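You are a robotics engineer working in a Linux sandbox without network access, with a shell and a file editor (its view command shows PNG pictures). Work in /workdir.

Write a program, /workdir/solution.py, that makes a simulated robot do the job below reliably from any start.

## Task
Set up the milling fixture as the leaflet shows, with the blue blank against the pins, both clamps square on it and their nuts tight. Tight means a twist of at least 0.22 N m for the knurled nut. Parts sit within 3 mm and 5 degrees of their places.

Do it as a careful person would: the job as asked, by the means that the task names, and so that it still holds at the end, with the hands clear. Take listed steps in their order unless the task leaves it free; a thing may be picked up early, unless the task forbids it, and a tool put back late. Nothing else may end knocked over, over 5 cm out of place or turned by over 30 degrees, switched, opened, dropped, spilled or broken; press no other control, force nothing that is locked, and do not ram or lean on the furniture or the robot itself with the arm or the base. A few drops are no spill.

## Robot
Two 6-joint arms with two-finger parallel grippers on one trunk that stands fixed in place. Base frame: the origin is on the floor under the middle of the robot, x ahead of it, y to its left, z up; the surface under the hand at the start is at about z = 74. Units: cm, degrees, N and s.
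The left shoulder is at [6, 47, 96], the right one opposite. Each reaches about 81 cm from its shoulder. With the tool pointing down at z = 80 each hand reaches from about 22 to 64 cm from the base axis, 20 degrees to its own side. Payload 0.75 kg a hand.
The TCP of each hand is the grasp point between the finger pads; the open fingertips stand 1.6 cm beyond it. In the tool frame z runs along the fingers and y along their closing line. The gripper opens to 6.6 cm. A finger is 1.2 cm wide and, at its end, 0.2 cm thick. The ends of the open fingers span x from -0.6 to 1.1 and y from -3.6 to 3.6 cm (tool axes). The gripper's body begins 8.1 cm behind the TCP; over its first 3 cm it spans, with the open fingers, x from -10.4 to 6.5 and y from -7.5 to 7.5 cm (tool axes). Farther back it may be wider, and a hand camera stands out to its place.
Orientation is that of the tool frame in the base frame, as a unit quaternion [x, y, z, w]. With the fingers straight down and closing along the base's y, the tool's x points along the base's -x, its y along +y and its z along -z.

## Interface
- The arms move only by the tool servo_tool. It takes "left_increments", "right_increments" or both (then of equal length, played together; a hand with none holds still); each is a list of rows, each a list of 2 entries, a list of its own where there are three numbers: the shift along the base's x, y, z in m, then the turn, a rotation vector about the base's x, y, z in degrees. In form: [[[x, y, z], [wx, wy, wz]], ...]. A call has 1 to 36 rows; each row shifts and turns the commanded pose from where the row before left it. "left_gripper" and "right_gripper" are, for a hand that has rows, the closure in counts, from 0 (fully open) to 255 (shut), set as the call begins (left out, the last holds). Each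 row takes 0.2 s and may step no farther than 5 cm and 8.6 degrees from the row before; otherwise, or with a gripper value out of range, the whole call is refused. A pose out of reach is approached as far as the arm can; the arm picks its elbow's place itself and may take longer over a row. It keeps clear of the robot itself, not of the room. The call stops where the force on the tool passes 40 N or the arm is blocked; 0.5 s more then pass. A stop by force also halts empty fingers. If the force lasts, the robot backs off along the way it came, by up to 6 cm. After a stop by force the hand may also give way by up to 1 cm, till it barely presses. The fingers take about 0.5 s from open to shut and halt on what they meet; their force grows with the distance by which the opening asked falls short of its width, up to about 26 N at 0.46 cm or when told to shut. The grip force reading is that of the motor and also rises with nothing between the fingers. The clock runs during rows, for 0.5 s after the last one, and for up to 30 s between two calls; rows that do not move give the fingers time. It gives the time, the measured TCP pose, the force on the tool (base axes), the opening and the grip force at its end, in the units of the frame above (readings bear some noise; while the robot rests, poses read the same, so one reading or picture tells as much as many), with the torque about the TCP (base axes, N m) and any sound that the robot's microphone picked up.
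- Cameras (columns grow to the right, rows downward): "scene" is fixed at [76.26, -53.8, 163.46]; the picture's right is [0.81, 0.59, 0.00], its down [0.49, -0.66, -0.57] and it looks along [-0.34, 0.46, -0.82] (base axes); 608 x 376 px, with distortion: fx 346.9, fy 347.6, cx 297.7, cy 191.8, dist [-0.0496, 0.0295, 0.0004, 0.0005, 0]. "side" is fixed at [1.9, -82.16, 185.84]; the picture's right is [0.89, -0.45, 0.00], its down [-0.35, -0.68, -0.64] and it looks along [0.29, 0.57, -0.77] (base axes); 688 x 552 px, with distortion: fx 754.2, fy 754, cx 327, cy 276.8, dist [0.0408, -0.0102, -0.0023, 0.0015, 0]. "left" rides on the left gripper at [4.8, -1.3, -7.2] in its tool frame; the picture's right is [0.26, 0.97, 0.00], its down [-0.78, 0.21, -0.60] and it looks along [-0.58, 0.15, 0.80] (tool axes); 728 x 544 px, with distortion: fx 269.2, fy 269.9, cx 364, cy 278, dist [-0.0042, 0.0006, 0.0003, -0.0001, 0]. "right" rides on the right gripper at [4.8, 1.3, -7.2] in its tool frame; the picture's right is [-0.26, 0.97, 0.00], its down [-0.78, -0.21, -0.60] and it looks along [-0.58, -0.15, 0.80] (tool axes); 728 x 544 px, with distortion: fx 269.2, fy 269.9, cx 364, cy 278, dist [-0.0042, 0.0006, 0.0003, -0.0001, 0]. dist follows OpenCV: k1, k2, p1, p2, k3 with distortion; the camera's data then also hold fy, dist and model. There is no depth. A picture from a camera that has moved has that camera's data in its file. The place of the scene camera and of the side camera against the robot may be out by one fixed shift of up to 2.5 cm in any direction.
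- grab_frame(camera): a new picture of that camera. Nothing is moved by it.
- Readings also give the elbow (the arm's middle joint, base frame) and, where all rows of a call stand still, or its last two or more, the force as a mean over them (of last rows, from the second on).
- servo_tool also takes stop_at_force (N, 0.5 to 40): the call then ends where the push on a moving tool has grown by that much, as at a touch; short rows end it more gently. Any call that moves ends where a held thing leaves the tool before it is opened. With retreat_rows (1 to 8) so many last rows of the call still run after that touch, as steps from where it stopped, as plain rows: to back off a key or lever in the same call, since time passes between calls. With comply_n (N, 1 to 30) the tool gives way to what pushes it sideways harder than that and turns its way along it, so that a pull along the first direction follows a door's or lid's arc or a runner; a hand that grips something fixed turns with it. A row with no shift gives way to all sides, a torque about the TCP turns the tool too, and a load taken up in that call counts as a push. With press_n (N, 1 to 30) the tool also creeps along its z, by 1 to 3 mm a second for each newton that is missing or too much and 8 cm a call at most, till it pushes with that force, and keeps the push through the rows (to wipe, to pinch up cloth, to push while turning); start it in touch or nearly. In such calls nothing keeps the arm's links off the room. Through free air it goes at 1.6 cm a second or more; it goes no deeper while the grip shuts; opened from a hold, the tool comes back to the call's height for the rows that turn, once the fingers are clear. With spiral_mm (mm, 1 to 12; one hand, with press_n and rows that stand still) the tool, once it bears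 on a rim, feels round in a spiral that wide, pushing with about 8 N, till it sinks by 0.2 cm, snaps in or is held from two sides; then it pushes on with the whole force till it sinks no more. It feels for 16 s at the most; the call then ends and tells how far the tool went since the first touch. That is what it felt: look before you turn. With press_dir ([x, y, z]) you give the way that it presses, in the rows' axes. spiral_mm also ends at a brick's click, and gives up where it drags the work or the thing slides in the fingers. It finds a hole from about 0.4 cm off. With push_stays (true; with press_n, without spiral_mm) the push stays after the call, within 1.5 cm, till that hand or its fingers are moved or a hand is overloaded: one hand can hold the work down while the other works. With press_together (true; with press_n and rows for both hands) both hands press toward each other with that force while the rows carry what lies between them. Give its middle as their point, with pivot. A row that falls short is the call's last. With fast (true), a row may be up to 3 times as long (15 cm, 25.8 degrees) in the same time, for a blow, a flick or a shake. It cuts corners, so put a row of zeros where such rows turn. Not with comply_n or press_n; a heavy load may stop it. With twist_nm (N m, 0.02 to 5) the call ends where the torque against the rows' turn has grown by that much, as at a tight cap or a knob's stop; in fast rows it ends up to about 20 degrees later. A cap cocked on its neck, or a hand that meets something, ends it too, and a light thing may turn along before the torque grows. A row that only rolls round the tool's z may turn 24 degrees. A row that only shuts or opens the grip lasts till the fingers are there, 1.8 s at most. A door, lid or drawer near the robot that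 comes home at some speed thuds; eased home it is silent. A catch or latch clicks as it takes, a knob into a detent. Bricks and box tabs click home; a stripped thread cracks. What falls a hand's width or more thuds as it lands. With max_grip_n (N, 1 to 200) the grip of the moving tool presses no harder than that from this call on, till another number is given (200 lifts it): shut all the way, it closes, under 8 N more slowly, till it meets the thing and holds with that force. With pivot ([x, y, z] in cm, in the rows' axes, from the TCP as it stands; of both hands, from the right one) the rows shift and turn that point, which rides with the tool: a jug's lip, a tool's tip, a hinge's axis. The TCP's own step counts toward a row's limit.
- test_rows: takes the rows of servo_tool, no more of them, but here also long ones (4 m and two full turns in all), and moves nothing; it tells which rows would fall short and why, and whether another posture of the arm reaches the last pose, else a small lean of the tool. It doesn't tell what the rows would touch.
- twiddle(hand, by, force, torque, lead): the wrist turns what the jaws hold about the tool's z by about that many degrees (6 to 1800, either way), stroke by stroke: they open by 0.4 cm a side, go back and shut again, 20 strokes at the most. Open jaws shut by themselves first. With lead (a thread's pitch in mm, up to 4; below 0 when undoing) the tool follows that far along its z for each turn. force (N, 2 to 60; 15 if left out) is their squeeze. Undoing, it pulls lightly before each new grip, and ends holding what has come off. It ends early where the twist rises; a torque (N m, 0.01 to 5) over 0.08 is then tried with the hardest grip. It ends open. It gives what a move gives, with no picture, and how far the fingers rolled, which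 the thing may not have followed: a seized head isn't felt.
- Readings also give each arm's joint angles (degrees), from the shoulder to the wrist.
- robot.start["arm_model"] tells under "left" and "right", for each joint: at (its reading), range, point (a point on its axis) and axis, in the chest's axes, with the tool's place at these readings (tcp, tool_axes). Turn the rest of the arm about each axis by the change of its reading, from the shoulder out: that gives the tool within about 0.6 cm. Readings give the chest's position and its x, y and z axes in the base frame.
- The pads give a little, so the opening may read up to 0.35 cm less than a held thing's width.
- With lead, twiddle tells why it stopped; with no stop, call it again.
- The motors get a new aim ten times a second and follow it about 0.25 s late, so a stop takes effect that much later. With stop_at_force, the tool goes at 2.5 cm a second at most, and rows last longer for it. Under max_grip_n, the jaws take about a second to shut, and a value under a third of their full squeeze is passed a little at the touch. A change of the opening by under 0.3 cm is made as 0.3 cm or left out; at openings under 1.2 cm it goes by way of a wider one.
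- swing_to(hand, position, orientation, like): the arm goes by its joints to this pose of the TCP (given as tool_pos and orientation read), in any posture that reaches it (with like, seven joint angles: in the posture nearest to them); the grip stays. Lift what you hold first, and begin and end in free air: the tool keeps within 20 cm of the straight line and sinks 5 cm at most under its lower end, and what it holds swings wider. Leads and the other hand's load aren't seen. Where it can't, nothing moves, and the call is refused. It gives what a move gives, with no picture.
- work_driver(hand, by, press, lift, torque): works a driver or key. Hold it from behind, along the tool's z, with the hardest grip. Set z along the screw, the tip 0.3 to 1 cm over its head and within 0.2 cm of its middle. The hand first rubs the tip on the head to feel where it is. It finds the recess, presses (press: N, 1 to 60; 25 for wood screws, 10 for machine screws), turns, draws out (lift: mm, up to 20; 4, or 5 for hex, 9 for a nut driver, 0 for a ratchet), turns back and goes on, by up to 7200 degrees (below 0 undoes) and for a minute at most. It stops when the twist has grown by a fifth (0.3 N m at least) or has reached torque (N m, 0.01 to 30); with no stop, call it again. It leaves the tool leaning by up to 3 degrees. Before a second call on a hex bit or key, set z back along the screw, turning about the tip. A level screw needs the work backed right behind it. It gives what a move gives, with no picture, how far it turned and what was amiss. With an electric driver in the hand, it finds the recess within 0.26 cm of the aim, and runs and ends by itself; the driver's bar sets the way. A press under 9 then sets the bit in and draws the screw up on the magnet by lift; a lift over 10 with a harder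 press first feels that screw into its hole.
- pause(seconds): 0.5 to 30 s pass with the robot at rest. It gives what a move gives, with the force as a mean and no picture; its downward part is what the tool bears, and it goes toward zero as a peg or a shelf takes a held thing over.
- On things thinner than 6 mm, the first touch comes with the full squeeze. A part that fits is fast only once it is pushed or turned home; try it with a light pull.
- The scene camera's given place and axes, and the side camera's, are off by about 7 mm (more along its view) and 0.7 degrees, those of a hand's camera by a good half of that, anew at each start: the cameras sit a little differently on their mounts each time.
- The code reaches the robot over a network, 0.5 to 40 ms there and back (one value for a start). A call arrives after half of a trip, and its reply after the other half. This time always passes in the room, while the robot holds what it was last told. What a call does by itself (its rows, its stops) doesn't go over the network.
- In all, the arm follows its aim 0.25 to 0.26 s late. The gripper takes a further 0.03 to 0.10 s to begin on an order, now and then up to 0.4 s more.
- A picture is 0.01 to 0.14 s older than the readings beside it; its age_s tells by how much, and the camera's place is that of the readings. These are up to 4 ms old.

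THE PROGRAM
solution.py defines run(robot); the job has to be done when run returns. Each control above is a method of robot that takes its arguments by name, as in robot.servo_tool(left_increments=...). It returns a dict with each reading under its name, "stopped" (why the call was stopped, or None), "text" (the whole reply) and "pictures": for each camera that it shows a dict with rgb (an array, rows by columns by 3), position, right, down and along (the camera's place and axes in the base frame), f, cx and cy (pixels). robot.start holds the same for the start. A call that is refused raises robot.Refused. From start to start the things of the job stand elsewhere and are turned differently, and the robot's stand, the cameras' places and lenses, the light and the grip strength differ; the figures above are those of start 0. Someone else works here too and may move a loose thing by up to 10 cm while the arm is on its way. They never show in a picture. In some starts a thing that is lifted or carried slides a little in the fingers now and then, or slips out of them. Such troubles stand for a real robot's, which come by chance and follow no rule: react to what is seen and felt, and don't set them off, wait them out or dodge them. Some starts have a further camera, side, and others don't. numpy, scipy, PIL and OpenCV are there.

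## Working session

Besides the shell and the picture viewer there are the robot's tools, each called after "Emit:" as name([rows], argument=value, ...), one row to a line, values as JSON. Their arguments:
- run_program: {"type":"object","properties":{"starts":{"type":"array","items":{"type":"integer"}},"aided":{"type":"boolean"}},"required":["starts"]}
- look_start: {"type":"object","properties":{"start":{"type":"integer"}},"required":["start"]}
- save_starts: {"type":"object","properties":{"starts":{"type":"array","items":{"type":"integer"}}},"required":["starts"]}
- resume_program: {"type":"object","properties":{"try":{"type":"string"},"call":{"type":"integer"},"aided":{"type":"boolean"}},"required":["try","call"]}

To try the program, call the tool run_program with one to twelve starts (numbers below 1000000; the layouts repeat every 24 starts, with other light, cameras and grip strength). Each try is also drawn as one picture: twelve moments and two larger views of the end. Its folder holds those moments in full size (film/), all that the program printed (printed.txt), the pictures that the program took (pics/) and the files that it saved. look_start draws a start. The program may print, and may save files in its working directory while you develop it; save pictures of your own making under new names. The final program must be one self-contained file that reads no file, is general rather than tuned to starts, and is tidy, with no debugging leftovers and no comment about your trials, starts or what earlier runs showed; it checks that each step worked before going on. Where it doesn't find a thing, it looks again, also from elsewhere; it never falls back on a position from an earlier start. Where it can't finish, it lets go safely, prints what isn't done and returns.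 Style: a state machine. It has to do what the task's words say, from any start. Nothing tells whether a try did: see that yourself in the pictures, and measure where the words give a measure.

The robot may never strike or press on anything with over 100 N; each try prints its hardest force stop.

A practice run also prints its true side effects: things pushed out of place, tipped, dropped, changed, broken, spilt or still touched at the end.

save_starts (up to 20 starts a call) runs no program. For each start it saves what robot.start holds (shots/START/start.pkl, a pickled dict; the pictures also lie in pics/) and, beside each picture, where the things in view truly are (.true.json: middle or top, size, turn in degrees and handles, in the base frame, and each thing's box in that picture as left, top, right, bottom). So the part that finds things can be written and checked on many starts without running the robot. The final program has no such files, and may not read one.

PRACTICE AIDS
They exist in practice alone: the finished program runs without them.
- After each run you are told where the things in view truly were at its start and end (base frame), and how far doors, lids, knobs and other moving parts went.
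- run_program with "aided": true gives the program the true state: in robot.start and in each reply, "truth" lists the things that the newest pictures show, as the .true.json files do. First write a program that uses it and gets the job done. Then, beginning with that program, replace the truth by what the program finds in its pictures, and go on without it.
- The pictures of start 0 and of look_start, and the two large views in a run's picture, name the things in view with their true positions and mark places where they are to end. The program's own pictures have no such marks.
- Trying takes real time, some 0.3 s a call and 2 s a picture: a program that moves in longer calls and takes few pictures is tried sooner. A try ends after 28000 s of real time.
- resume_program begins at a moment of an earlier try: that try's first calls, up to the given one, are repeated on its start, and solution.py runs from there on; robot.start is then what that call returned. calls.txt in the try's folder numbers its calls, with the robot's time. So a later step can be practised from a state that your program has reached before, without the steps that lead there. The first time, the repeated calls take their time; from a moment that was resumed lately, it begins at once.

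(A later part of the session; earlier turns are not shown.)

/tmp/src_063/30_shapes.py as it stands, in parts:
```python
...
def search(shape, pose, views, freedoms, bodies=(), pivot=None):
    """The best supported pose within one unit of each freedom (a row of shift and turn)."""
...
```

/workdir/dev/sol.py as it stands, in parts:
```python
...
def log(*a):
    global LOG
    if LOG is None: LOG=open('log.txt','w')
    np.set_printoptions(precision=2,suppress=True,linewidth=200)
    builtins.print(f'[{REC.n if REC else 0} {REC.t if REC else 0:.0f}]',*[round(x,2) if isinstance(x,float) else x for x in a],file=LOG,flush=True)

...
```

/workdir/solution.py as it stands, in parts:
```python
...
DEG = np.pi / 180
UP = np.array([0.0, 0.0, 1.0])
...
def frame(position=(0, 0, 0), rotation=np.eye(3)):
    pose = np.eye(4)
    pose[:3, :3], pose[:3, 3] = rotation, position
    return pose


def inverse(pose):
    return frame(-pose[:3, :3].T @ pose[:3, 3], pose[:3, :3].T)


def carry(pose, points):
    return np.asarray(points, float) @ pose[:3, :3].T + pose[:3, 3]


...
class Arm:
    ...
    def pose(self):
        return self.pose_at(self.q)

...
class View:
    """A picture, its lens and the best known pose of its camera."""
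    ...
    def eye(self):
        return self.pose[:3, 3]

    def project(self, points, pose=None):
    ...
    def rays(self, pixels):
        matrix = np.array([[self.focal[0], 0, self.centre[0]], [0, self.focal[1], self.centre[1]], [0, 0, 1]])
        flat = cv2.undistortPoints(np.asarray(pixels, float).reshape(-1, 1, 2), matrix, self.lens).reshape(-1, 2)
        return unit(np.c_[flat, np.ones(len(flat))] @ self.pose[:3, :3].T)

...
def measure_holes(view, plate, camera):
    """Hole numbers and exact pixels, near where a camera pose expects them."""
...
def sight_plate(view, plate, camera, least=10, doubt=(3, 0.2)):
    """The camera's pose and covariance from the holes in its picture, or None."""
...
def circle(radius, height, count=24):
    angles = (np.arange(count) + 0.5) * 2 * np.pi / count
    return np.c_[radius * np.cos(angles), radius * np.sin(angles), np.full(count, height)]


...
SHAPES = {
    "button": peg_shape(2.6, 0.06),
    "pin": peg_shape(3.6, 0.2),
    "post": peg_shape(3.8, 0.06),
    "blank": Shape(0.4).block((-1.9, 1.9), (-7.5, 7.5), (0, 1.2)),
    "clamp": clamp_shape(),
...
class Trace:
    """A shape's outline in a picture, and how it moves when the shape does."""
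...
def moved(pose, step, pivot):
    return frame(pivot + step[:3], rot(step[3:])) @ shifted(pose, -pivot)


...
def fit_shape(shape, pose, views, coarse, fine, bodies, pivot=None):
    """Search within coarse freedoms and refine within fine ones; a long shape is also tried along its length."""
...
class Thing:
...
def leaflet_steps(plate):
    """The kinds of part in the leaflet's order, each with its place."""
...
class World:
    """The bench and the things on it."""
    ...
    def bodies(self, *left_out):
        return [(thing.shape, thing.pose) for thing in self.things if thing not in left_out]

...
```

View /tmp/a.png

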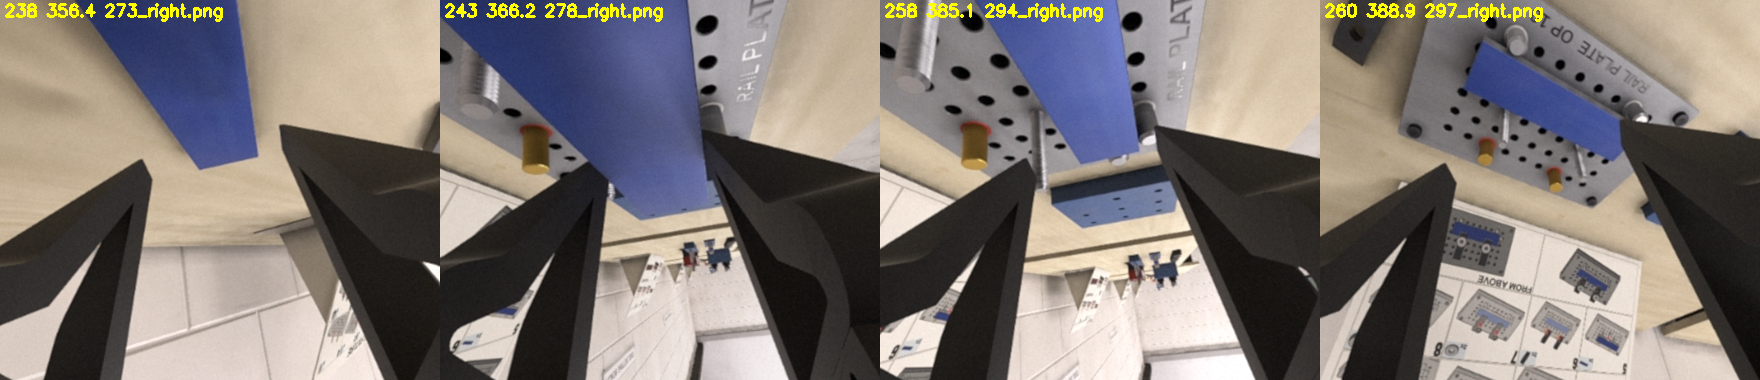

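View /tmp/b.png

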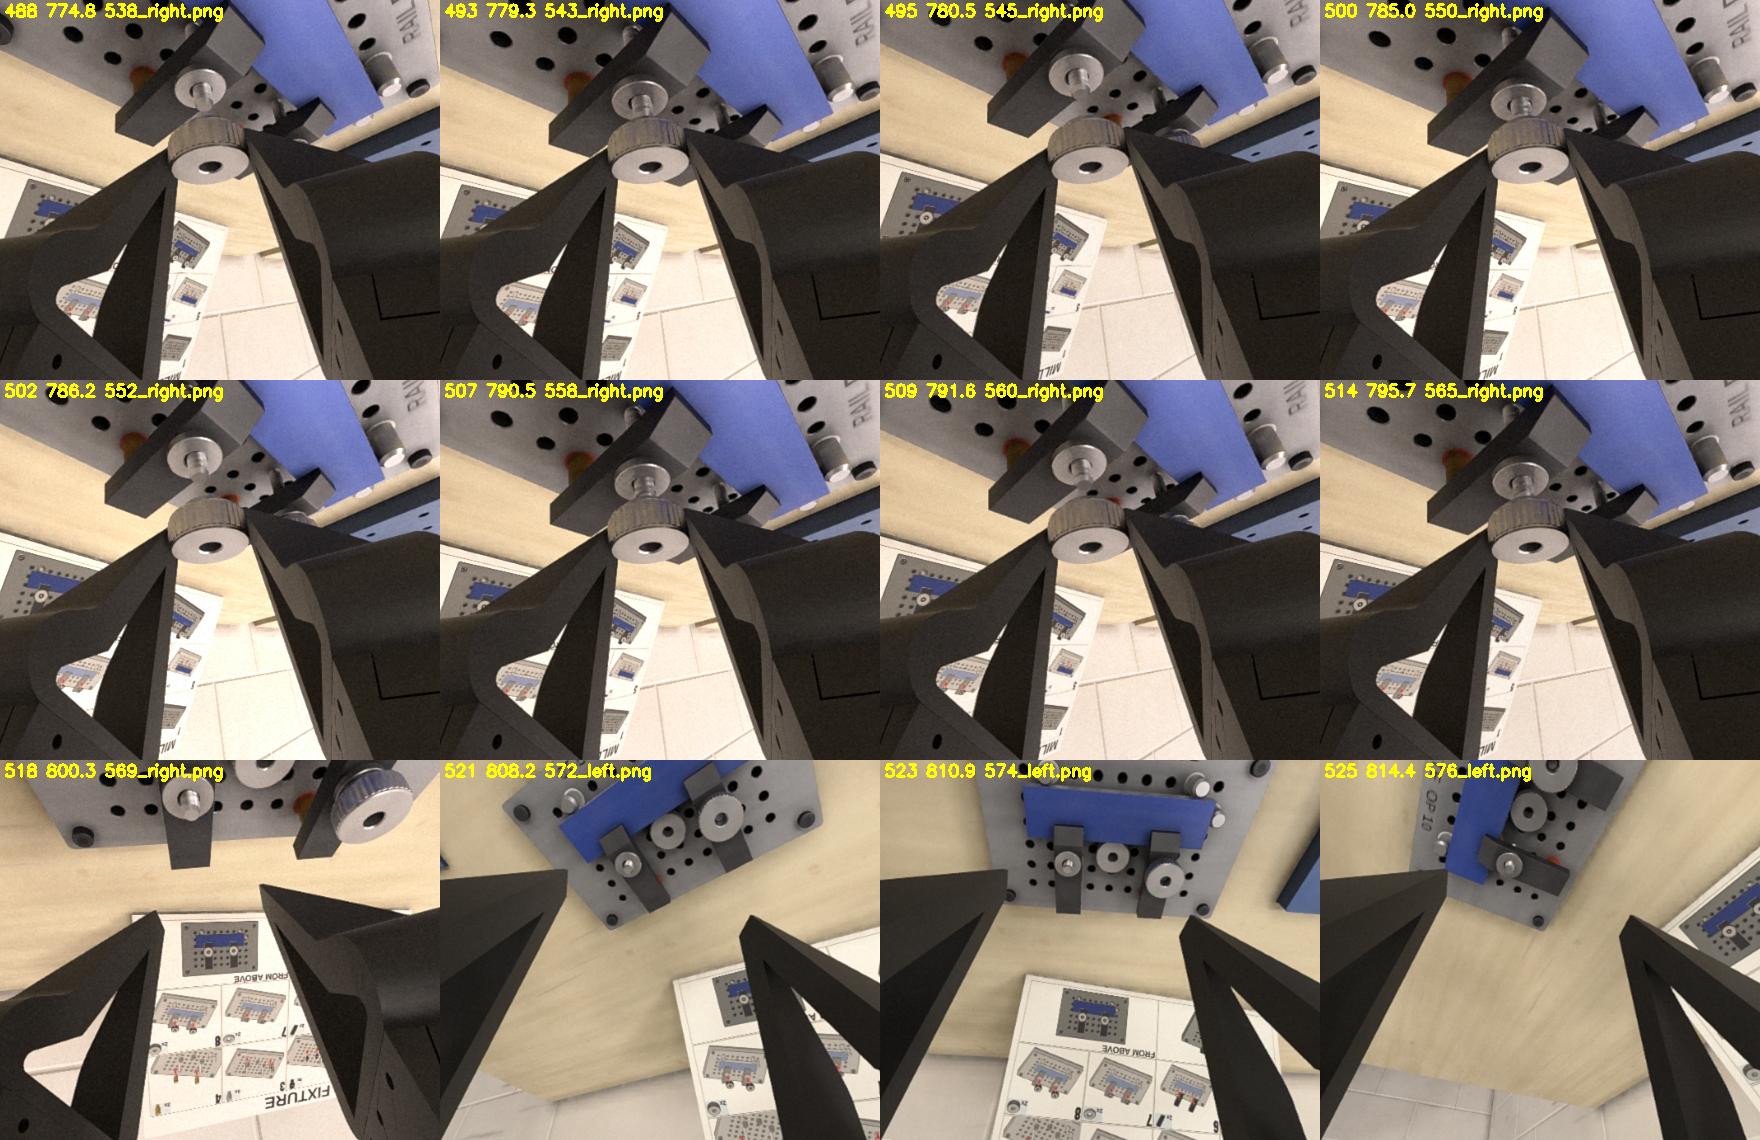

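```bash
cd /workdir; grep -n "class View" -B2 -A45 src/*.py | cut -d- -f3- | head -90; sed -n 231,275p src/10_arm.py; grep -n "^def fit_held" -A28 src/*.py | cut -d- -f3-; grep -n "^def fit_placed" -A45 src/*.py | cut -d- -f3-;  grep -n "^def sight_plate" -A12 src/*.py | cut -d- -f3-; grep -n "STUD_HEIGHT\|NUT_SEAT\|^HEIGHTS\|^WIDTHS\|\"nut\":" src/00*.py src/20*.py src/30*.py src/40*.py; cat dev/t.py dev/hook.py
```

```text
src/20_plate.py:8:class View:
    """A picture, its lens and the best known pose of its camera."""

    def __init__(self, picture):
        self.rgb = np.asarray(picture["rgb"], np.uint8)
        self.nominal = self.pose = camera_pose(picture)
        self.focal = np.array([picture["f"], picture.get("fy", picture["f"])], float)
        self.centre = np.array([picture["cx"], picture["cy"]], float)
        self.lens = np.array(picture.get("dist", np.zeros(5)), float)
        self.arm = self.tool = self.opening = self.field = self.colours = None
        self.fingers = []

    @property
    def eye(self):
        return self.pose[:3, 3]

    def project(self, points, pose=None):
        pose = self.pose if pose is None else pose
        local = (np.asarray(points, float) - pose[:3, 3]) @ pose[:3, :3]
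        depth = np.maximum(local[..., 2], 1e-3)
        x, y = local[..., 0] / depth, local[..., 1] / depth
        k1, k2, p1, p2, _ = self.lens
        r = np.minimum(x * x + y * y, 4)
        swell = 1 + k1 * r + k2 * r * r
        bent = [x * swell + 2 * p1 * x * y + p2 * (r + 2 * x * x), y * swell + p1 * (r + 2 * y * y) + 2 * p2 * x * y]
        return np.stack(bent, axis=-1) * self.focal + self.centre

    def rays(self, pixels):
        matrix = np.array([[self.focal[0], 0, self.centre[0]], [0, self.focal[1], self.centre[1]], [0, 0, 1]])
        flat = cv2.undistortPoints(np.asarray(pixels, float).reshape(-1, 1, 2), matrix, self.lens).reshape(-1, 2)
        return unit(np.c_[flat, np.ones(len(flat))] @ self.pose[:3, :3].T)

    def on_level(self, pixels, height):
        rays = self.rays(pixels)
        return self.eye + rays * ((height - self.eye[2]) / np.minimum(rays[:, 2], -1e-3))[:, None]

    def sample(self, image, points, outside=np.nan):
        return sample(image, self.project(points), outside)


def sample(image, pixels, outside=np.nan):
    """Interpolated values of an image at pixels of any shape."""
    flat = np.clip(pixels, -9, 9999).astype(np.float32).reshape(-1, 2)
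    count, columns = len(flat), 1024
    flat = np.vstack([flat, np.zeros((-count % columns, 2), np.float32)]).reshape(-1, columns, 2)
    values = cv2.remap(image, flat, None, cv2.INTER_LINEAR, borderValue=(outside,) * 4)
    # ----- the hand's camera

    def adjust(self, errors):
        """Take on the errors of the joints' readings, of the camera's mount and of the shoulder's place."""
        self.offsets, self.mount = errors[:6], twisted(self.nominal_mount, errors[6:12])
        self.footing = moved(np.eye(4), np.r_[errors[12:], 0], self.shoulder)

    def true_camera(self, nominal):
        return self.pose_at(joints_at(self.shoulder, nominal @ inverse(self.nominal_mount))) @ self.mount

    def look(self):
        time.sleep(0.25)
        view = View(self.link.picture(self.side))
        view.arm, view.opening = self, self.width
        return self.place(view)

    def place(self, view):
        """Give a picture the pose that the best known errors imply."""
        view.pose = self.true_camera(view.nominal)
        view.tool = view.pose @ inverse(self.mount)
        view.fingers = fingers_at(view.tool, view.opening)
        return view


class Link:
    """Passes calls to the robot and keeps both arms' readings fresh."""

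    def __init__(self, robot):
        self.robot, self.reading = robot, robot.start
        self.arms = {side: Arm(self, side) for side in ("left", "right")}

    def call(self, name, **arguments):
        try:
            self.reading = getattr(self.robot, name)(**arguments)
        except self.robot.Refused as refusal:
            raise Trouble(f"{name} was refused: {refusal}") from refusal
        for arm in self.arms.values():
            arm.update()
        return self.reading

    def picture(self, camera):
        return self.robot.grab_frame(camera=camera)["pictures"][camera]

src/42_find.py:161:def fit_held(shape, pose, view, bodies):
    """Fit a part between the fingers; the farther it would have slid or turned, the clearer that has to show."""
    axes, pinch = np.kron(np.eye(2), view.tool[:3, :3].T), carry(view.tool, FINGERTIP)
    sliding = axes[[0, 2, 4]] * np.array([0.4, 0.4, 9 * DEG])[:, None]
    seating = axes * np.array([0.3, 0.06, 0.3, 1 * DEG, 5 * DEG, 1 * DEG])[:, None]

    def fit(start, span, doubt):
        found, support = fit_shape(shape, start, [view], span * sliding, seating, bodies, pinch)
        return support - doubt - (shape.distance(carry(inverse(found), pinch)) > 0.5), found, support

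    fits = [fit(pose, 0.3, 0.0), fit(pose, 1, 0.04)]
    if max(support for *_, support in fits) < 0.38:
        for turn in np.arange(-80, 81, 20) * DEG:
            start = search(shape, moved(pose, turn * axes[4], pinch), [view], sliding * [[4], [4], [1]], bodies, pinch)
            fits.append(fit(start, 1, 0.15 if turn else 0.1))
    return max(fits, key=lambda fit: fit[0])[1:]


def guesses_on_bench(world, views, masks, kind, centre, half):
    """Poses on the bench at which the colours suggest a thing, each with a score."""
    shape, guesses = LEAFLET_FOOT if kind == "leaflet" else SHAPES[kind], []
    for rest, height, turns in rests(kind) + (tumbled_rests(kind) if kind in world.upset else []):
        grid = level_grid([*centre[:2], world.bench + height], *half, PER_CM)
        fit, known = colour_at(views, masks, grid, COLOURS[kind])
        scores = []
        for turn in turns:
            inside, band = stencil(shape, frame(rotation=rot_z(turn)) @ rest, height)
            within, seen, beside = (cv2.filter2D(image, -1, weights, borderType=cv2.BORDER_CONSTANT)
                                    for image, weights in ((fit, inside), (known, inside), (fit, band)))
src/42_find.py:126:def fit_placed(part, place, views, bodies):
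    """Fit a part where it was put; one in a hole or on a stud can only ride up. Gives the support."""
    if not place.release:
        part.pose = place.pose
        return fit_resting(part, views, bodies, 0.7, 0.8 / part.shape.radius, 0)
    coarse, fine = level_freedoms(0, 0, 0.6), level_freedoms(0.03, 0, 0.2)
    part.pose, support = fit_shape(part.shape, shifted(place.pose, 0.4 * UP), views, coarse, fine, bodies)
    return support


def fit_cocked(part, place, views, bodies):
    """Fit a part that may stand askew in its hole's mouth or hang on its stud's end; gives the support."""
    mouth = place.pose[:3, 3] + place.entry * UP
    poses = [frame(mouth, rot(tilt)) @ frame(-0.3 * UP) for tilt in box(*[np.arange(-30, 31, 6) * DEG] * 2, [0])]
    start = max(poses, key=lambda pose: support_of(traces_of(part.shape, pose, views, bodies)))
    part.pose, support = refine(part.shape, start, views, np.diag([0.05, 0.05, 0.1, 0.1, 0.1, 0])[:5], bodies)
    return support


def find_placed(world, part, place, views):
    """Whether a part is where it was put, straight or askew; a faint outline will do where it covers a hole."""
    if any(place.hole in measure_holes(view, world.plate, view.pose)[0] for view in views):
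        return False
    bodies, askew = world.bodies(part), Thing(part.kind, place.pose)
    least = FAINT / np.sqrt(len(views)) if place.hole >= 0 else SEEN
    support = fit_placed(part, place, views, bodies)
    if support > SEEN or (support > least and sits(part, place)):
        return True
    if len(views) == 1 or not place.release:
        return False
    other = fit_cocked(askew, place, views, bodies)
    part.pose = askew.pose if other > support else part.pose
    return max(support, other) > least


def fit_held(shape, pose, view, bodies):
    """Fit a part between the fingers; the farther it would have slid or turned, the clearer that has to show."""
    axes, pinch = np.kron(np.eye(2), view.tool[:3, :3].T), carry(view.tool, FINGERTIP)
    sliding = axes[[0, 2, 4]] * np.array([0.4, 0.4, 9 * DEG])[:, None]
    seating = axes * np.array([0.3, 0.06, 0.3, 1 * DEG, 5 * DEG, 1 * DEG])[:, None]

    def fit(start, span, doubt):
        found, support = fit_shape(shape, start, [view], span * sliding, seating, bodies, pinch)
        return support - doubt - (shape.distance(carry(inverse(found), pinch)) > 0.5), found, support

    fits = [fit(pose, 0.3, 0.0), fit(pose, 1, 0.04)]
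src/20_plate.py:155:def sight_plate(view, plate, camera, least=10, doubt=(3, 0.2)):
    """The camera's pose and covariance from the holes in its picture, or None."""
    for _ in range(2):
        numbers, pixels = measure_holes(view, plate, camera)
        if len(numbers) < least:
            return None
        camera, covariance, miss = resect(view, carry(plate, HOLES[numbers]), pixels, camera, doubt)
    return (camera, covariance) if (miss < 0.5).sum() >= least else None


class Survey:
    """Finds the plate, and by it each arm's joint offsets and camera mount."""

src/30_shapes.py:168:    "nut": nut_shape(),
src/40_world.py:5:HEIGHTS = {"button": 2.6, "pin": 3.6, "post": 3.8, "blank": 1.2, "clamp": 1.2, "washer": 0.4, "nut": 1.7}
src/40_world.py:6:WIDTHS = {"button": 1.4, "pin": 1.4, "post": 1.4, "blank": 3.8, "clamp": 2.4, "washer": 2.2, "nut": 3.0}
src/40_world.py:7:MASSES = {"blank": 0.5, "clamp": 0.17, "nut": 0.07}
src/40_world.py:9:CLAMP_SEAT, WASHER_SEAT, NUT_SEAT, STUD_HEIGHT = 2.4, 3.6, 4.0, 4.9
src/40_world.py:65:    for kind, height, release in (("clamp", CLAMP_SEAT, 0.0), ("washer", WASHER_SEAT, 0.62), ("nut", NUT_SEAT, 0.5)):
src/40_world.py:66:        steps += [(kind, Place(plate @ frame(HOLES[hole] + height * UP), STUD_HEIGHT - height, release))

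# ---- development only: helpers for experiments
SHOTS=[]; CLASSES=('Arm','Link','View','Survey','Thing','World','Job','Hold','Place','Carry','Drag','Step','Hand','State','Wrench')
def draw(view,items,centre,half=70,scale=2.9,text=''):
    c=view.project(centre); M=np.array([[scale,0,(half-c[0])*scale],[0,scale,(half-c[1])*scale]]); n=int(2*half*scale)
    im=cv2.warpAffine(view.rgb,M,(n,n),flags=cv2.INTER_CUBIC); im=np.uint8(255*(im/255)**.75)
    for k,(shape,pose) in enumerate(items):
        for p in (Trace(view,shape,pose).pixels@M[:,:2].T+M[:,2])[::2]: cv2.circle(im,(int(p[0]*16),int(p[1]*16)),16,[(0,255,0),(255,0,255)][k%2],-1,cv2.LINE_AA,4)
    text=f'{REC.n} {text}'; cv2.putText(im,text,(4,16),0,.5,(0,0,0),3); cv2.putText(im,text,(4,16),0,.5,(255,255,0),1)
    cv2.imwrite(f'dbg_{REC.n:04d}_{len(SHOTS):03d}.jpg',im[...,::-1]); SHOTS.append(1)
class Pick(pickle.Pickler):
    def persistent_id(s,o):
        if isinstance(o,Rec): return 'robot'
        for k,v in [*SHAPES.items(),*FINGERS.items()]:
            if o is v: return ('shape',k)
class Unpick(pickle.Unpickler):
    def persistent_load(s,i): return REC if i=='robot' else {**SHAPES,**FINGERS}[i[1]]
    def find_class(s,m,n): return globals()[n] if n in CLASSES else super().find_class(m,n)
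def save(obj,name=''):
    import io
    main=sys.modules.setdefault(Arm.__module__,type(sys)('m'))
    for n in CLASSES:
        if n in globals(): setattr(main,n,globals()[n])
    f=io.BytesIO(); Pick(f).dump(obj); open(f'state_{REC.n:04d}{name}.pkz','wb').write(zlib.compress(f.getvalue()))
def load(data):
    import io
    obj=Unpick(io.BytesIO(zlib.decompress(data))).load()
    for a in (obj[0] if isinstance(obj,tuple) else obj.link).arms.values(): 
        a.__dict__.setdefault('trim',np.zeros(3)); a.__dict__.setdefault('failed',[])
        if a.__dict__.pop('sense',None) is not None: a.lag=np.array([[0, 0.3, 0, 0], [-1.28, 0.18, 0.58, -0.9], [-0.6, 0.3, 0.15, -1.0],[-0.9, 0.15, 0, -2], [-0.6, 0.1, 0, -2], [0, 0.3, 0, 0]])*DEG
    if getattr(obj,'world',None): obj.world.__dict__.setdefault('upset',set())
    return obj
def resume(robot,path,n):
    global REC
    REC=Rec(robot,n); obj=load(open('/workdir/runs/'+path,'rb').read()); link=obj[0] if isinstance(obj,tuple) else obj.link
    if 'left_tool_pos' in robot.start: link.reading=robot.start; [a.update() for a in link.arms.values()]
    return obj
def truth_things(world,s):
    import glob,json
    th={}
    for f in glob.glob(f'/workdir/shots/{s}/pics/*.true.json'):
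        for t in json.load(open(f))['things']: th[(t['name'],tuple(t['centre']))]=t
    for t in th.values():
        k={'rest button':'button','locating pin':'pin','heel post':'post','blued blank':'blank','strap clamp':'clamp','thick washer':'washer','knurled nut':'nut','pin stand':'stand','washer board':'board'}[t['name']]
        R=rot_z((t['yaw']+(90 if k in('blank','clamp') else 0))*DEG)
        P=frame([*t['centre'][:2],t['foot_top_z'][0]-74+world.bench],R)@frame([-SHAPES[k].middle[0],0,0])
        world.things.append(Thing(k,P))
def mm(v): return (np.array(v)*10).round(1)
def resume_any(robot,cands):
    """cands: (run, call, ...) ; picks the one whose recorded time matches"""
    best=None
    for c in cands:
        f=open(f'/workdir/runs/{c[0]}/calls.pkl','rb'); t=None
        try:
            while True:
                name,n,kw,r=pickle.load(f)
                if n<=c[1] and 'time' in r: t=r
        except EOFError: pass
        d=abs(t['time']-robot.start.get('time',t['time']))+sum(np.abs(np.array(t[k])-robot.start[k]).sum() for k in ('left_tool_pos','right_tool_pos') if k in robot.start)
        if 'pictures' in robot.start and robot.start['pictures']:
            p=list(robot.start['pictures'].values())[0]; q=list(r_at(c).get('pictures',{}).values())
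            d+=abs(p['f']-q[0]['f'])*100 if q else 1e3
        if best is None or d<best[0]: best=(d,c)
    c=best[1]; return resume(robot,f'{c[0]}/state_{c[1]:04d}.pkz',c[1]),c
def r_at(c):
    f=open(f'/workdir/runs/{c[0]}/calls.pkl','rb')
    while True:
        name,n,kw,r=pickle.load(f)
        if n==c[1]: return r

# ---- development only: logging hooks
def desc(T):
    return f"{T[:3,3].round(2)} h{np.arctan2(-T[0,1],T[1,1])/DEG:.0f} l{np.arctan2(-T[2,0],-T[2,2])/DEG:.0f}"
def wrapfn(owner,name,after=None,before=None):
    f=getattr(owner,name) if owner else globals()[name]
    def g(*a,**k):
        b=before(*a,**k) if before else None
        r=f(*a,**k)
        if after: after(r,b,*a,**k)
        return r
    setattr(owner,name,g) if owner else globals().__setitem__(name,g)
LAST={}
def hook():
    def st(name):
        f=getattr(Job,name)
        def g(job):
            try:
                if name in('choose','thread','tighten','recover','search','inspect'): save(job)
            except Exception as e: log('SAVE FAILED',e)
            t0=time.process_time()
            try: r=f(job)
            except Trouble as e: log('!!! TROUBLE',name,e); raise
            if name=='choose' and r is State.PICK: p=job.plan; log('=====',len(job.seated),job.part.kind,job.part.middle,p.arm.side,f'cost {p.cost:.1f} open {p.opening:.1f}/{p.leaving:.1f}','pick',desc(p.pick),'drop',desc(p.drop),'' if p.place is job.step[1] else 'RELAY',f'cpu {time.process_time()-t0:.0f}')
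            elif name=='choose' and r is State.DRAG: p=job.plan; log('===== DRAG',job.part.kind,job.part.middle,p.arm.side,p.cost,desc(p.start),p.stroke)
            elif name in('survey','search'): log(name,'->',r.name,job.world.plate[:3,3],[(t.kind,*t.middle.round(1).tolist()) for t in job.world.things[3:] if t not in job.seated and (name=='survey' or t.kind==job.step[0])])
            elif name in('recover','finish','drag','tighten','inspect') or r is State.SEARCH: log(name,'->',r.name)
            return r
        setattr(Job,name,g)
    for s in State:
        if s.name!='DONE': st(s.name.lower())
    wrapfn(Arm,'look',lambda v,b,a:(setattr(v,'n',REC.n),LAST.update(view=v)))
    def la(r,b,job,part):
        v=LAST['view']; s=LAST['support']; t=twist(b,part.pose); log(' see',job.state.name,part.kind,f'{s:.2f}',mm(t[:3]),f'{t[5]/DEG:.1f}','trim',mm(job.hand.arm.trim))
        draw(v,[(part.shape,part.pose)],part.middle,half=70 if part.shape.radius<3 else 200,scale=2.9 if part.shape.radius<3 else 1.015,text=f'{job.state.name} {s:.2f}')
    wrapfn(Job,'look_again',la,lambda job,part:part.pose)
    def fp(r,b,part,place,views,bodies):
        t=twist(place.pose,part.pose); log(' see',f'PLACED{len(views)}',part.kind,f'{r:.2f}',mm(t[:3]),f'{t[5]/DEG:.1f}')
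        for v in views[:2]: draw(v,[(part.shape,part.pose)],part.middle,half=70 if part.shape.radius<3 else 200,scale=2.9 if part.shape.radius<3 else 1.015,text=f'placed {r:.2f}')
    wrapfn(None,'fit_placed',fp); wrapfn(None,'fit_cocked',fp)
    wrapfn(None,'find_on_top',lambda r,b,w,v,k,base:log(' NOTE on top',base.kind,[t.middle for t in r],f'cpu {time.process_time()-b:.0f}'),lambda *a:time.process_time())
    wrapfn(None,'fit_shape',lambda r,b,*a,**k:LAST.update(support=r[1],fits=LAST.get('fits',[])[-12:]+[r[1]]))
    wrapfn(None,'fit_held',lambda r,b,*a,**k:LAST.update(held=r[1]))
    def tn(r,b,w,h,sink=0,**k):
        if "twist_nm" in k or sink>0: log(' turn',w.arm.side,f'{b/DEG:.0f}>{h/DEG:.0f} at {w.heading/DEG:.0f} height {w.height:.2f}',w.arm.torque,w.arm.width,mm(((w.arm.pose@w.hold)[:3,3]-w.seat)@w.arm.pose[:3,:3])[:2],'' if r else w.arm.link.reading['stopped'][:60])
    wrapfn(Wrench,'turn',tn,lambda w,*a,**k:w.heading)
    wrapfn(Wrench,'short_stroke',lambda r,b,w,h:log(' short',r,w.arm.width,w.arm.link.reading[w.arm.side+'_gripper_force']))
    wrapfn(Wrench,'pull_up',lambda r,b,w:log(' NOTE pulled up',float(r),desc(w.arm.pose),'arc',len(w.headings)*7.5))
    wrapfn(Hand,'set_down',lambda r,b,h,s:log(' NOTE set down',desc(h.arm.pose)))
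    f=Hand.measure_grasp
    def mg(h,v):
        b=h.grasp; LAST['fits']=[]; LAST['held']=0
        try: f(h,v)
        finally:
            t=twist(b,h.grasp); s=LAST['held']; log(' held',f'{s:.2f}',mm(carry(h.grasp@inverse(b),FINGERTIP)-FINGERTIP),(t[3:]/DEG).round(1),'trim',mm(h.arm.trim),'w',h.arm.width,[round(float(x),2) for x in LAST['fits']] if len(LAST['fits'])>4 or s<.4 else '')
            sh=h.part.shape; draw(v,[(sh,v.tool@h.grasp)],carry(v.tool,FINGERTIP),half=70 if sh.radius<3 else 200,scale=2.9 if sh.radius<3 else 1.015,text=f'held {s:.2f}')
    Hand.measure_grasp=mg
    def off(h,pose): return mm((h.held_pose-pose)[:3,3]),(twist(h.tool_for(pose,h.arm.pose),h.arm.pose)[3:]/DEG).round(1),'F',np.array(h.arm.link.reading[h.arm.side+'_force'])
    wrapfn(Hand,'align',lambda r,b,h,p:log(' aligned',*off(h,p)))
    wrapfn(Hand,'bring',lambda r,b,h,p,*a,**k:log(' brought',*off(h,p)))
    wrapfn(Arm,'push',lambda r,b,a,p,f:log(' pushed',mm((a.pose-p)[:3,3]),(twist(p,a.pose)[3:]/DEG).round(1),'want',f,'F',np.array(a.link.reading[a.side+'_force'])))
    wrapfn(Hand,'enter',lambda r,b,h,p:log(' entered',*off(h,p.pose)))
    wrapfn(Hand,'take',lambda r,b,h,p,t,sp:log(' took'+(' NOTE rough' if sp else ''),mm((carry(h.arm.pose,FINGERTIP)-carry(t,FINGERTIP))@t[:3,:3]),'w',h.arm.width))
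    wrapfn(Hand,'travel',lambda r,b,h,g,**k:log(' at',mm((h.arm.pose-g)[:3,3])) if np.abs((h.arm.pose-g)[:3,3]).max()>.35 else 0)
    wrapfn(Arm,'press',lambda r,b,a,*x,**k:log(' press',mm((a.pose-b)[:3,3]),a.link.reading['stopped'][:60] if a.link.reading['stopped'] else None),lambda a,*x,**k:a.pose)
def go(job):
    globals()['print']=lambda *a:(log('PRINT',*a),a[0].startswith('not done') and not LAST.get('told') and (LAST.update(told=1),builtins.print(*a)))
    try: job.run()
    except Exception as e: log(traceback.format_exc()); builtins.print('CRASH',repr(e)[:100])
def run(robot):
    global REC
    REC=Rec(robot); hook(); go(Job(REC))
```

```bash
cd /workdir; cat > /tmp/f197.py <<'E'
import sys,json,glob
exec(open('/workdir/solution.py').read())
def load(p):
    j=json.load(open(p+'.json')); j['rgb']=cv2.imread(p+'.png')[...,::-1].copy(); return View(j)
plate=frame([45,10,76.4])
steps=leaflet_steps(plate)
w=World(plate)
for k,pl in steps[:-2]: w.things.append(Thing(k,pl.pose))
nuts=[pl for k,pl in steps[-2:]]
place=min(nuts,key=lambda p:p.pose[1,3]); other=max(nuts,key=lambda p:p.pose[1,3]); w.things.append(Thing('nut',other.pose))
print(place.pose[:3,3],place.entry)
ims=[]
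# camera correction from the first picture by brute force
corr=None
for n in (538,543,545,550,552,558,560,565):
    v=load(f'/workdir/runs/064_start197/pics/{n}_right')
    best=None
    if corr is None:
        rng=np.random.default_rng(0)
        for i in range(1500):
            c=moved(v.nominal,np.r_[rng.normal(0,.7,3),rng.normal(0,2.5*DEG,3)],v.nominal[:3,3])
            k=len(measure_holes(v,plate,c)[0])
            if k>=7:
                f=sight_plate(v,plate,c,7)
                if f is not None:
                    k=len(measure_holes(v,plate,f[0])[0])
                    if best is None or k>best[0]: best=(k,f[0])
                    if k>=16: break
        corr=best[1]@inverse(v.nominal)
    f=sight_plate(v,plate,corr@v.nominal,7,(0.5,1*DEG))
    v.pose=f[0]; k=len(measure_holes(v,plate,v.pose)[0])
    # nut start: on the ray through its top hole, at the depth that its width implies
    fits=[]
    for d in np.arange(8.0,10.6,0.4):
        top=v.eye+d*v.rays([[362,256]])[0]
        P=frame(top-1.7*UP)
        fits.append(fit_shape(SHAPES['nut'],P,[v],np.diag([.2,.2,.2,.03,.03,0])[:5],np.diag([.2,.2,.2,.05,.05,0])[:5],w.bodies()))
    P,s=max(fits,key=lambda f:f[1])
    print(n,k,'support %.2f'%s,'off mm',((P-place.pose)[:3,3]*10).round(1),'tilt',(P[:2,2]/DEG).round(1),'eye',v.eye.round(2),'nominal',v.nominal[:3,3].round(2),'in cam',carry(inverse(v.pose),P[:3,3]).round(2))
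    c=v.project(place.pose[:3,3]+1.2*UP); sc=3.5; M=np.array([[sc,0,(62-c[0])*sc],[0,sc,(62-c[1])*sc]])
    im=cv2.warpAffine(v.rgb,M,(434,434),flags=cv2.INTER_CUBIC)
    for j,(sh,po) in enumerate([(SHAPES['nut'],P),(SHAPES['stud'],plate@frame([1,-4,0]))]):
        for p in (Trace(v,sh,po).pixels@M[:,:2].T+M[:,2])[::2]: cv2.circle(im,(int(p[0]),int(p[1])),1,[(0,255,0),(255,0,255)][j],-1)
    ims.append(im[...,::-1])
cv2.imwrite('/tmp/a.png',np.vstack([np.hstack(ims[:4]),np.hstack(ims[4:])]))
E
timeout 200 python3 /tmp/f197.py; ls runs/05[0-2]*/ -d | tr '\n' ' '; ls runs/062_start170 | grep -v "dbg_\|state_"
```

```text
[46.   6.  80.4] 0.9000000000000004
538 11 support 0.65 off mm [ 1.1 -0.1 20. ] tilt [-0.2  0.4] eye [40.4  -0.84 88.93] nominal [40.75  0.52 88.02] in cam [-0.38 -2.32 10.78]
543 11 support 0.65 off mm [3.4 3.8 9.4] tilt [-0.1  0.3] eye [40.58 -0.54 87.62] nominal [40.87  0.83 86.72] in cam [-0.38 -2.32 10.72]
545 12 support 0.68 off mm [ 4.8  5.6 20.1] tilt [-0.3  0.2] eye [40.66 -0.41 88.63] nominal [40.98  0.97 87.74] in cam [-0.38 -2.33 10.75]
550 11 support 0.69 off mm [2.1 3.4 9.2] tilt [-0.7 -0.3] eye [40.39 -0.75 87.42] nominal [40.73  0.65 86.57] in cam [-0.38 -2.33 10.76]
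552 12 support 0.68 off mm [ 4.1  6.  18.9] tilt [-0.8 -0. ] eye [40.62 -0.54 88.4 ] nominal [40.94  0.86 87.52] in cam [-0.39 -2.34 10.78]
558 12 support 0.64 off mm [2.9 1.8 9.5] tilt [-0.4 -0.2] eye [40.56 -0.92 87.38] nominal [40.86  0.47 86.49] in cam [-0.39 -2.33 10.68]
560 12 support 0.68 off mm [ 4.1  3.6 16.5] tilt [-0.4 -0.4] eye [40.67 -0.81 88.12] nominal [40.97  0.61 87.26] in cam [-0.39 -2.34 10.75]
565 13 support 0.64 off mm [2.7 2.9 9.5] tilt [-0.8 -0.4] eye [40.55 -0.89 87.3 ] nominal [40.88  0.52 86.43] in cam [-0.39 -2.33 10.68]
runs/050_start116/ runs/051_start116/ runs/052_start116/ calls.pkl
calls.txt
film
film.png
log.txt
pics
printed.txt
solution.py
```

View /tmp/a.png

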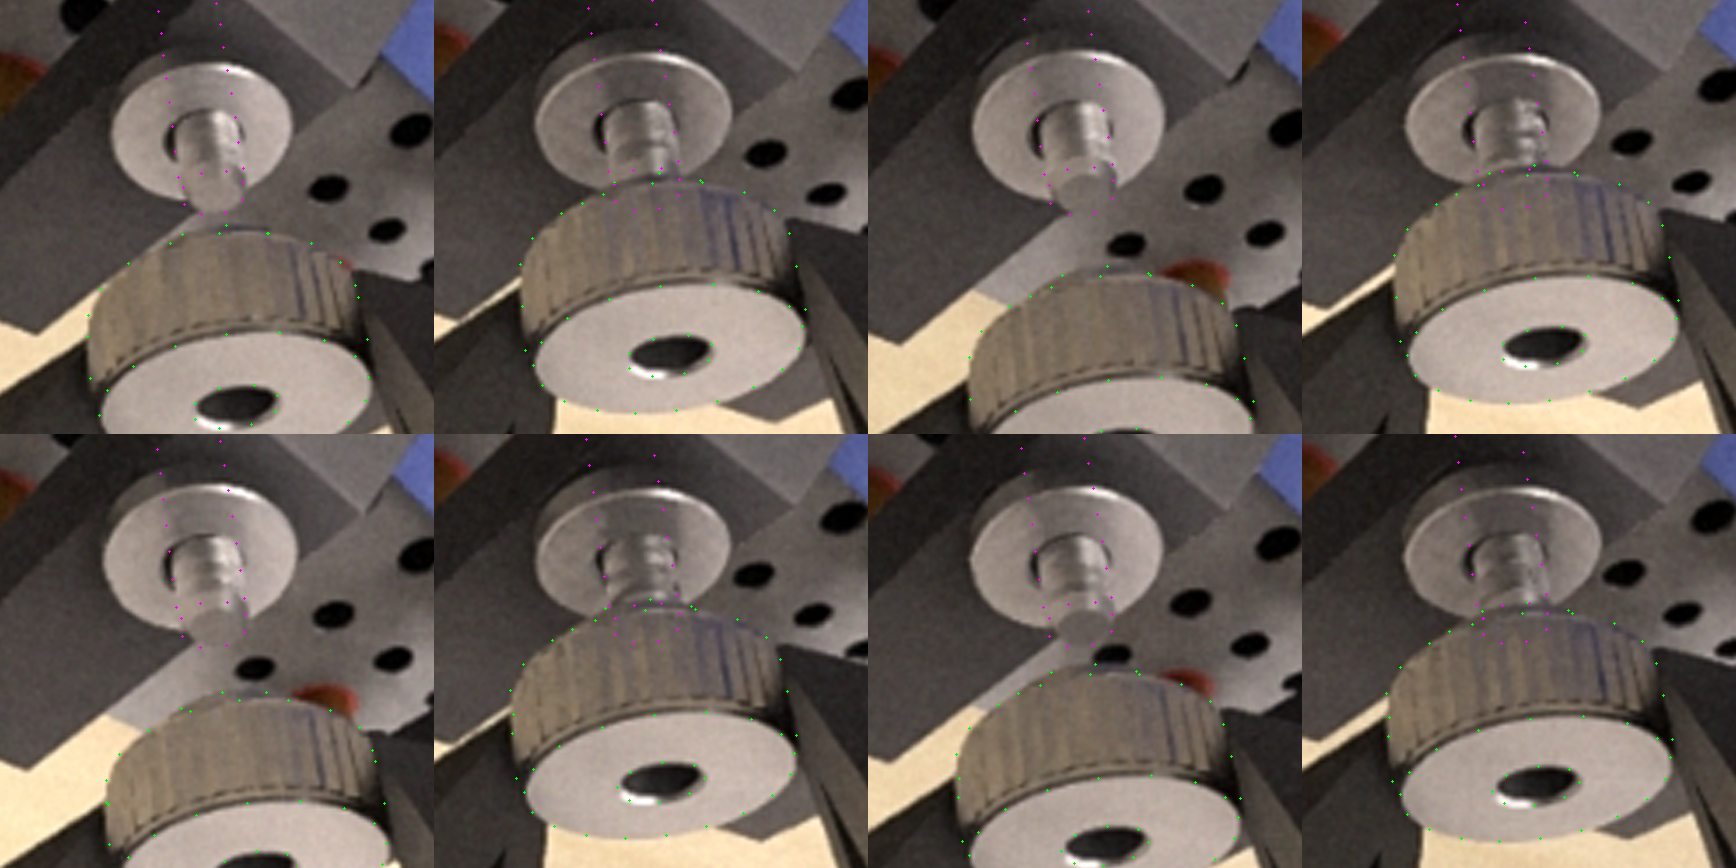

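```bash
cd /workdir; sed -n 1,48p src/40_world.py; sed -n 94,135p src/40_world.py; grep -n "^TOPS" -A3 src/*.py; grep -n "^def find_on_top" -A26 src/42_find.py; grep -n "PLATE_" src/20_plate.py | head -4; python3 - <<'E'
import glob,re,collections,numpy as np
out=[]
for f in sorted(glob.glob('/workdir/runs/0[3-5]*/log.txt')):
    L=open(f).read().split('\n'); kind=None; n=0
    for l in L:
        m=re.search(r'===== \d+ (\w+)',l)
        if m: kind=m.group(1); n=0
        if kind=='nut' and ' aligned' in l: n+=1
        if kind=='nut' and ' entered' in l:
            v=[float(x) for x in re.search(r'entered \[([^\]]*)\]',l).group(1).split()]
            out.append((f.split('/')[-2],n,round(float(np.hypot(v[0],v[1])),1),v[2])); n=0
print(len(out),collections.Counter(o[1] for o in out)); print([o for o in out if o[1]>1]); print(np.percentile([o[3] for o in out],[0,10,50,90,100]),np.percentile([o[2] for o in out],[0,10,50,90,100]))
E
```

```text
# ---------------------------------------------------------------- the world as known

PEGS = ("button", "pin", "post")
HEIGHTS = {"button": 2.6, "pin": 3.6, "post": 3.8, "blank": 1.2, "clamp": 1.2, "washer": 0.4, "nut": 1.7}
WIDTHS = {"button": 1.4, "pin": 1.4, "post": 1.4, "blank": 3.8, "clamp": 2.4, "washer": 2.2, "nut": 3.0}
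MASSES = {"blank": 0.5, "clamp": 0.17, "nut": 0.07}
PERIODS = {"blank": np.pi, "clamp": 2 * np.pi}
CLAMP_SEAT, WASHER_SEAT, NUT_SEAT, STUD_HEIGHT = 2.4, 3.6, 4.0, 4.9


@dataclass(eq=False)
class Thing:
    kind: str
    pose: np.ndarray

    @property
    def shape(self):
        return SHAPES[self.kind]

    @property
    def middle(self):
        return carry(self.pose, self.shape.middle)


def overlap(one, other):
    """Whether two things would take up the same room; a shank in a hole or a ring on a stud does not count."""
    def within(a, b):
        corners = a.shape.corners[a.shape.corners[:, 2] > (SHANK - 0.1 if a.kind in PEGS else -9)]
        core = carry(a.pose, corners.mean(axis=0) + 0.6 * (corners - corners.mean(axis=0)))
        return (b.shape.distance(carry(inverse(b.pose), core)) < 0).any()

    return "stud" not in (one.kind, other.kind) and (within(one, other) or within(other, one))


@dataclass(eq=False)
class Place:
    """Where a part is to rest; so far above that it meets the rim of a hole or stud, and so far it is let go."""
    pose: np.ndarray
    entry: float = 0.0
    release: float = 0.0
    hole: int = -1


def on_axis(part, place, share=0.7):
    return np.linalg.norm((part.pose - place.pose)[:2, 3]) < 0.3 * share


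class Surroundings:
    """The bodies near one place, ready for many questions about clearance."""

    def __init__(self, bodies, place, reach=26):
        near = [(shape, pose) for shape, pose in bodies if shape.distance(carry(inverse(pose), place)) < reach]
        self.points = np.vstack([np.zeros((0, 3)), *[carry(pose, shape.skin) for shape, pose in near]])
        self.large = [(shape, inverse(pose)) for shape, pose in near if shape.radius > 3]

    def gap(self, shape, pose):
        local = carry(inverse(pose), self.points)
        low, high = shape.corners.min(axis=0) - 2, shape.corners.max(axis=0) + 2
        local = local[np.all((local > low) & (local < high), axis=1)]
        corners = carry(pose, shape.corners)
        gaps = [other.distance(carry(back, corners)).min() for other, back in self.large]
        return min(2.0, shape.distance(local).min(initial=2.0), *gaps)

    def hand_gap(self, tool, *openings):
        """The least gap of the fingers at some openings, or that of the palm less a margin."""
        fingers = [finger for opening in openings for finger in fingers_at(tool, opening)]
        return min(self.gap(PALM, tool) - 0.3, *[self.gap(*finger) for finger in fingers])
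src/42_find.py:11:TOPS = {"plate": (*PLATE_HALF, 0.0), "stand": (7, 7.5, 2.2)}
src/42_find.py-12-LEAFLET_FOOT = Shape().solid(box((0, 4), (-21, 21), (0, 1)))
src/42_find.py-13-# The turns from upright by which a part may come to lie; the first is the way from which a hand can right it.
src/42_find.py-14-TUMBLES = {"nut": ((0, 90, 0), (180, 0, 0)), "clamp": ((0, 90, 0), (180, 0, 0), (90, 0, 0), (-90, 0, 0))}
256:def find_on_top(world, views, kind, base):
257-    """Things of a kind that lie on the plate or the stand; colour tells little there, so all poses are tried."""
258-    shape, (rest, _, turns), (*half, height), guesses = SHAPES[kind], rests(kind)[-1], TOPS[base.kind], []
259-    odd = [blemishes(view, base, world.bodies(base)) for view in views]
260-    core = shape.middle + 0.8 * (shape.skin - shape.middle)
261-    freedoms = level_freedoms(1.4, turns[1] / 2 if len(turns) > 1 else 0)
262-    rings = carry(world.plate, HOLES[RINGS != "-"])
263-    for x, y, turn in itertools.product(*[np.arange(1.4 - size, size, 2.8) for size in half], turns):
264-        pose = search(shape, base.pose @ frame([x, y, height], rot_z(turn)) @ rest, views, freedoms)
265-        if kind != "washer" or np.linalg.norm(rings - pose[:3, 3], axis=1).min() > 0.5:
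266-            share = np.mean([view.sample(image, carry(pose, core), 0) for view, image in zip(views, odd)])
267-            guesses.append((0.14 + 0.4 * share, pose, 0.3))
268-    guesses.sort(key=lambda guess: -guess[0] - support_of(traces_of(shape, guess[1], views, ())))
269-    return confirmed(world, views, kind, guesses[:30])
270-
271-
272-def bench_outline(world, views):
273-    """The corners of the wood round the plate."""
274-    grid = level_grid([55, 0, world.bench], 40, 80, 1)
275-    wood, known = colour_at(views, [uncovered(view, []) for view in views], grid, WOOD)
276-    near_plate = np.all(np.abs(carry(inverse(world.plate), grid))[..., :2] < PLATE_HALF + 6, axis=-1)
277-    solid = cv2.morphologyEx(np.uint8((wood > 0.6) & (known > 0.5)), cv2.MORPH_OPEN, np.ones((3, 3)))
278-    labels = cv2.connectedComponents(solid, connectivity=4)[1]
279-    ours = np.isin(labels, labels[near_plate & (labels > 0)])
280-    return cv2.convexHull(np.float32(grid[ours][:, :2]))
69:PLATE_HEIGHT, PLATE_HALF = 2.4, np.array([8.0, 12.0])
183:            guess = np.r_[view.on_level(view.centre * [1, 0.6], self.bench)[0, :2], self.bench + PLATE_HEIGHT]
220:            return np.r_[np.ravel(rows), values[4:] / doubt, (values[2] - self.bench - PLATE_HEIGHT) / 0.5]
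143 Counter({1: 125, 2: 14, 3: 2, 4: 1, 5: 1})
[('030_start47', 3, 1.3, 7.3), ('030_start50', 2, 0.5, 8.0), ('035_start64', 2, 0.7, 7.9), ('035_start69', 2, 2.2, 9.0), ('035_start70', 3, 0.6, 7.8), ('045_start74', 2, 1.1, 7.4), ('045_start75', 4, 3.8, 8.6), ('046_start83', 2, 0.5, 8.4), ('046_start86', 2, 0.8, 8.3), ('046_start87', 5, 0.1, 8.1), ('047_start100', 2, 0.9, 8.0), ('047_start94', 2, 0.6, 8.0), ('048_start119', 2, 0.9, 7.7), ('048_start123', 2, 0.5, 7.8), ('048_start123', 2, 0.7, 8.2), ('053_start106', 2, 0.7, 8.5), ('053_start109', 2, 0.6, 8.6), ('053_start122', 2, 0.7, 8.0)]
[6.7 7.5 8.  8.4 9. ] [0.  0.2 0.6 1.  3.8]
```

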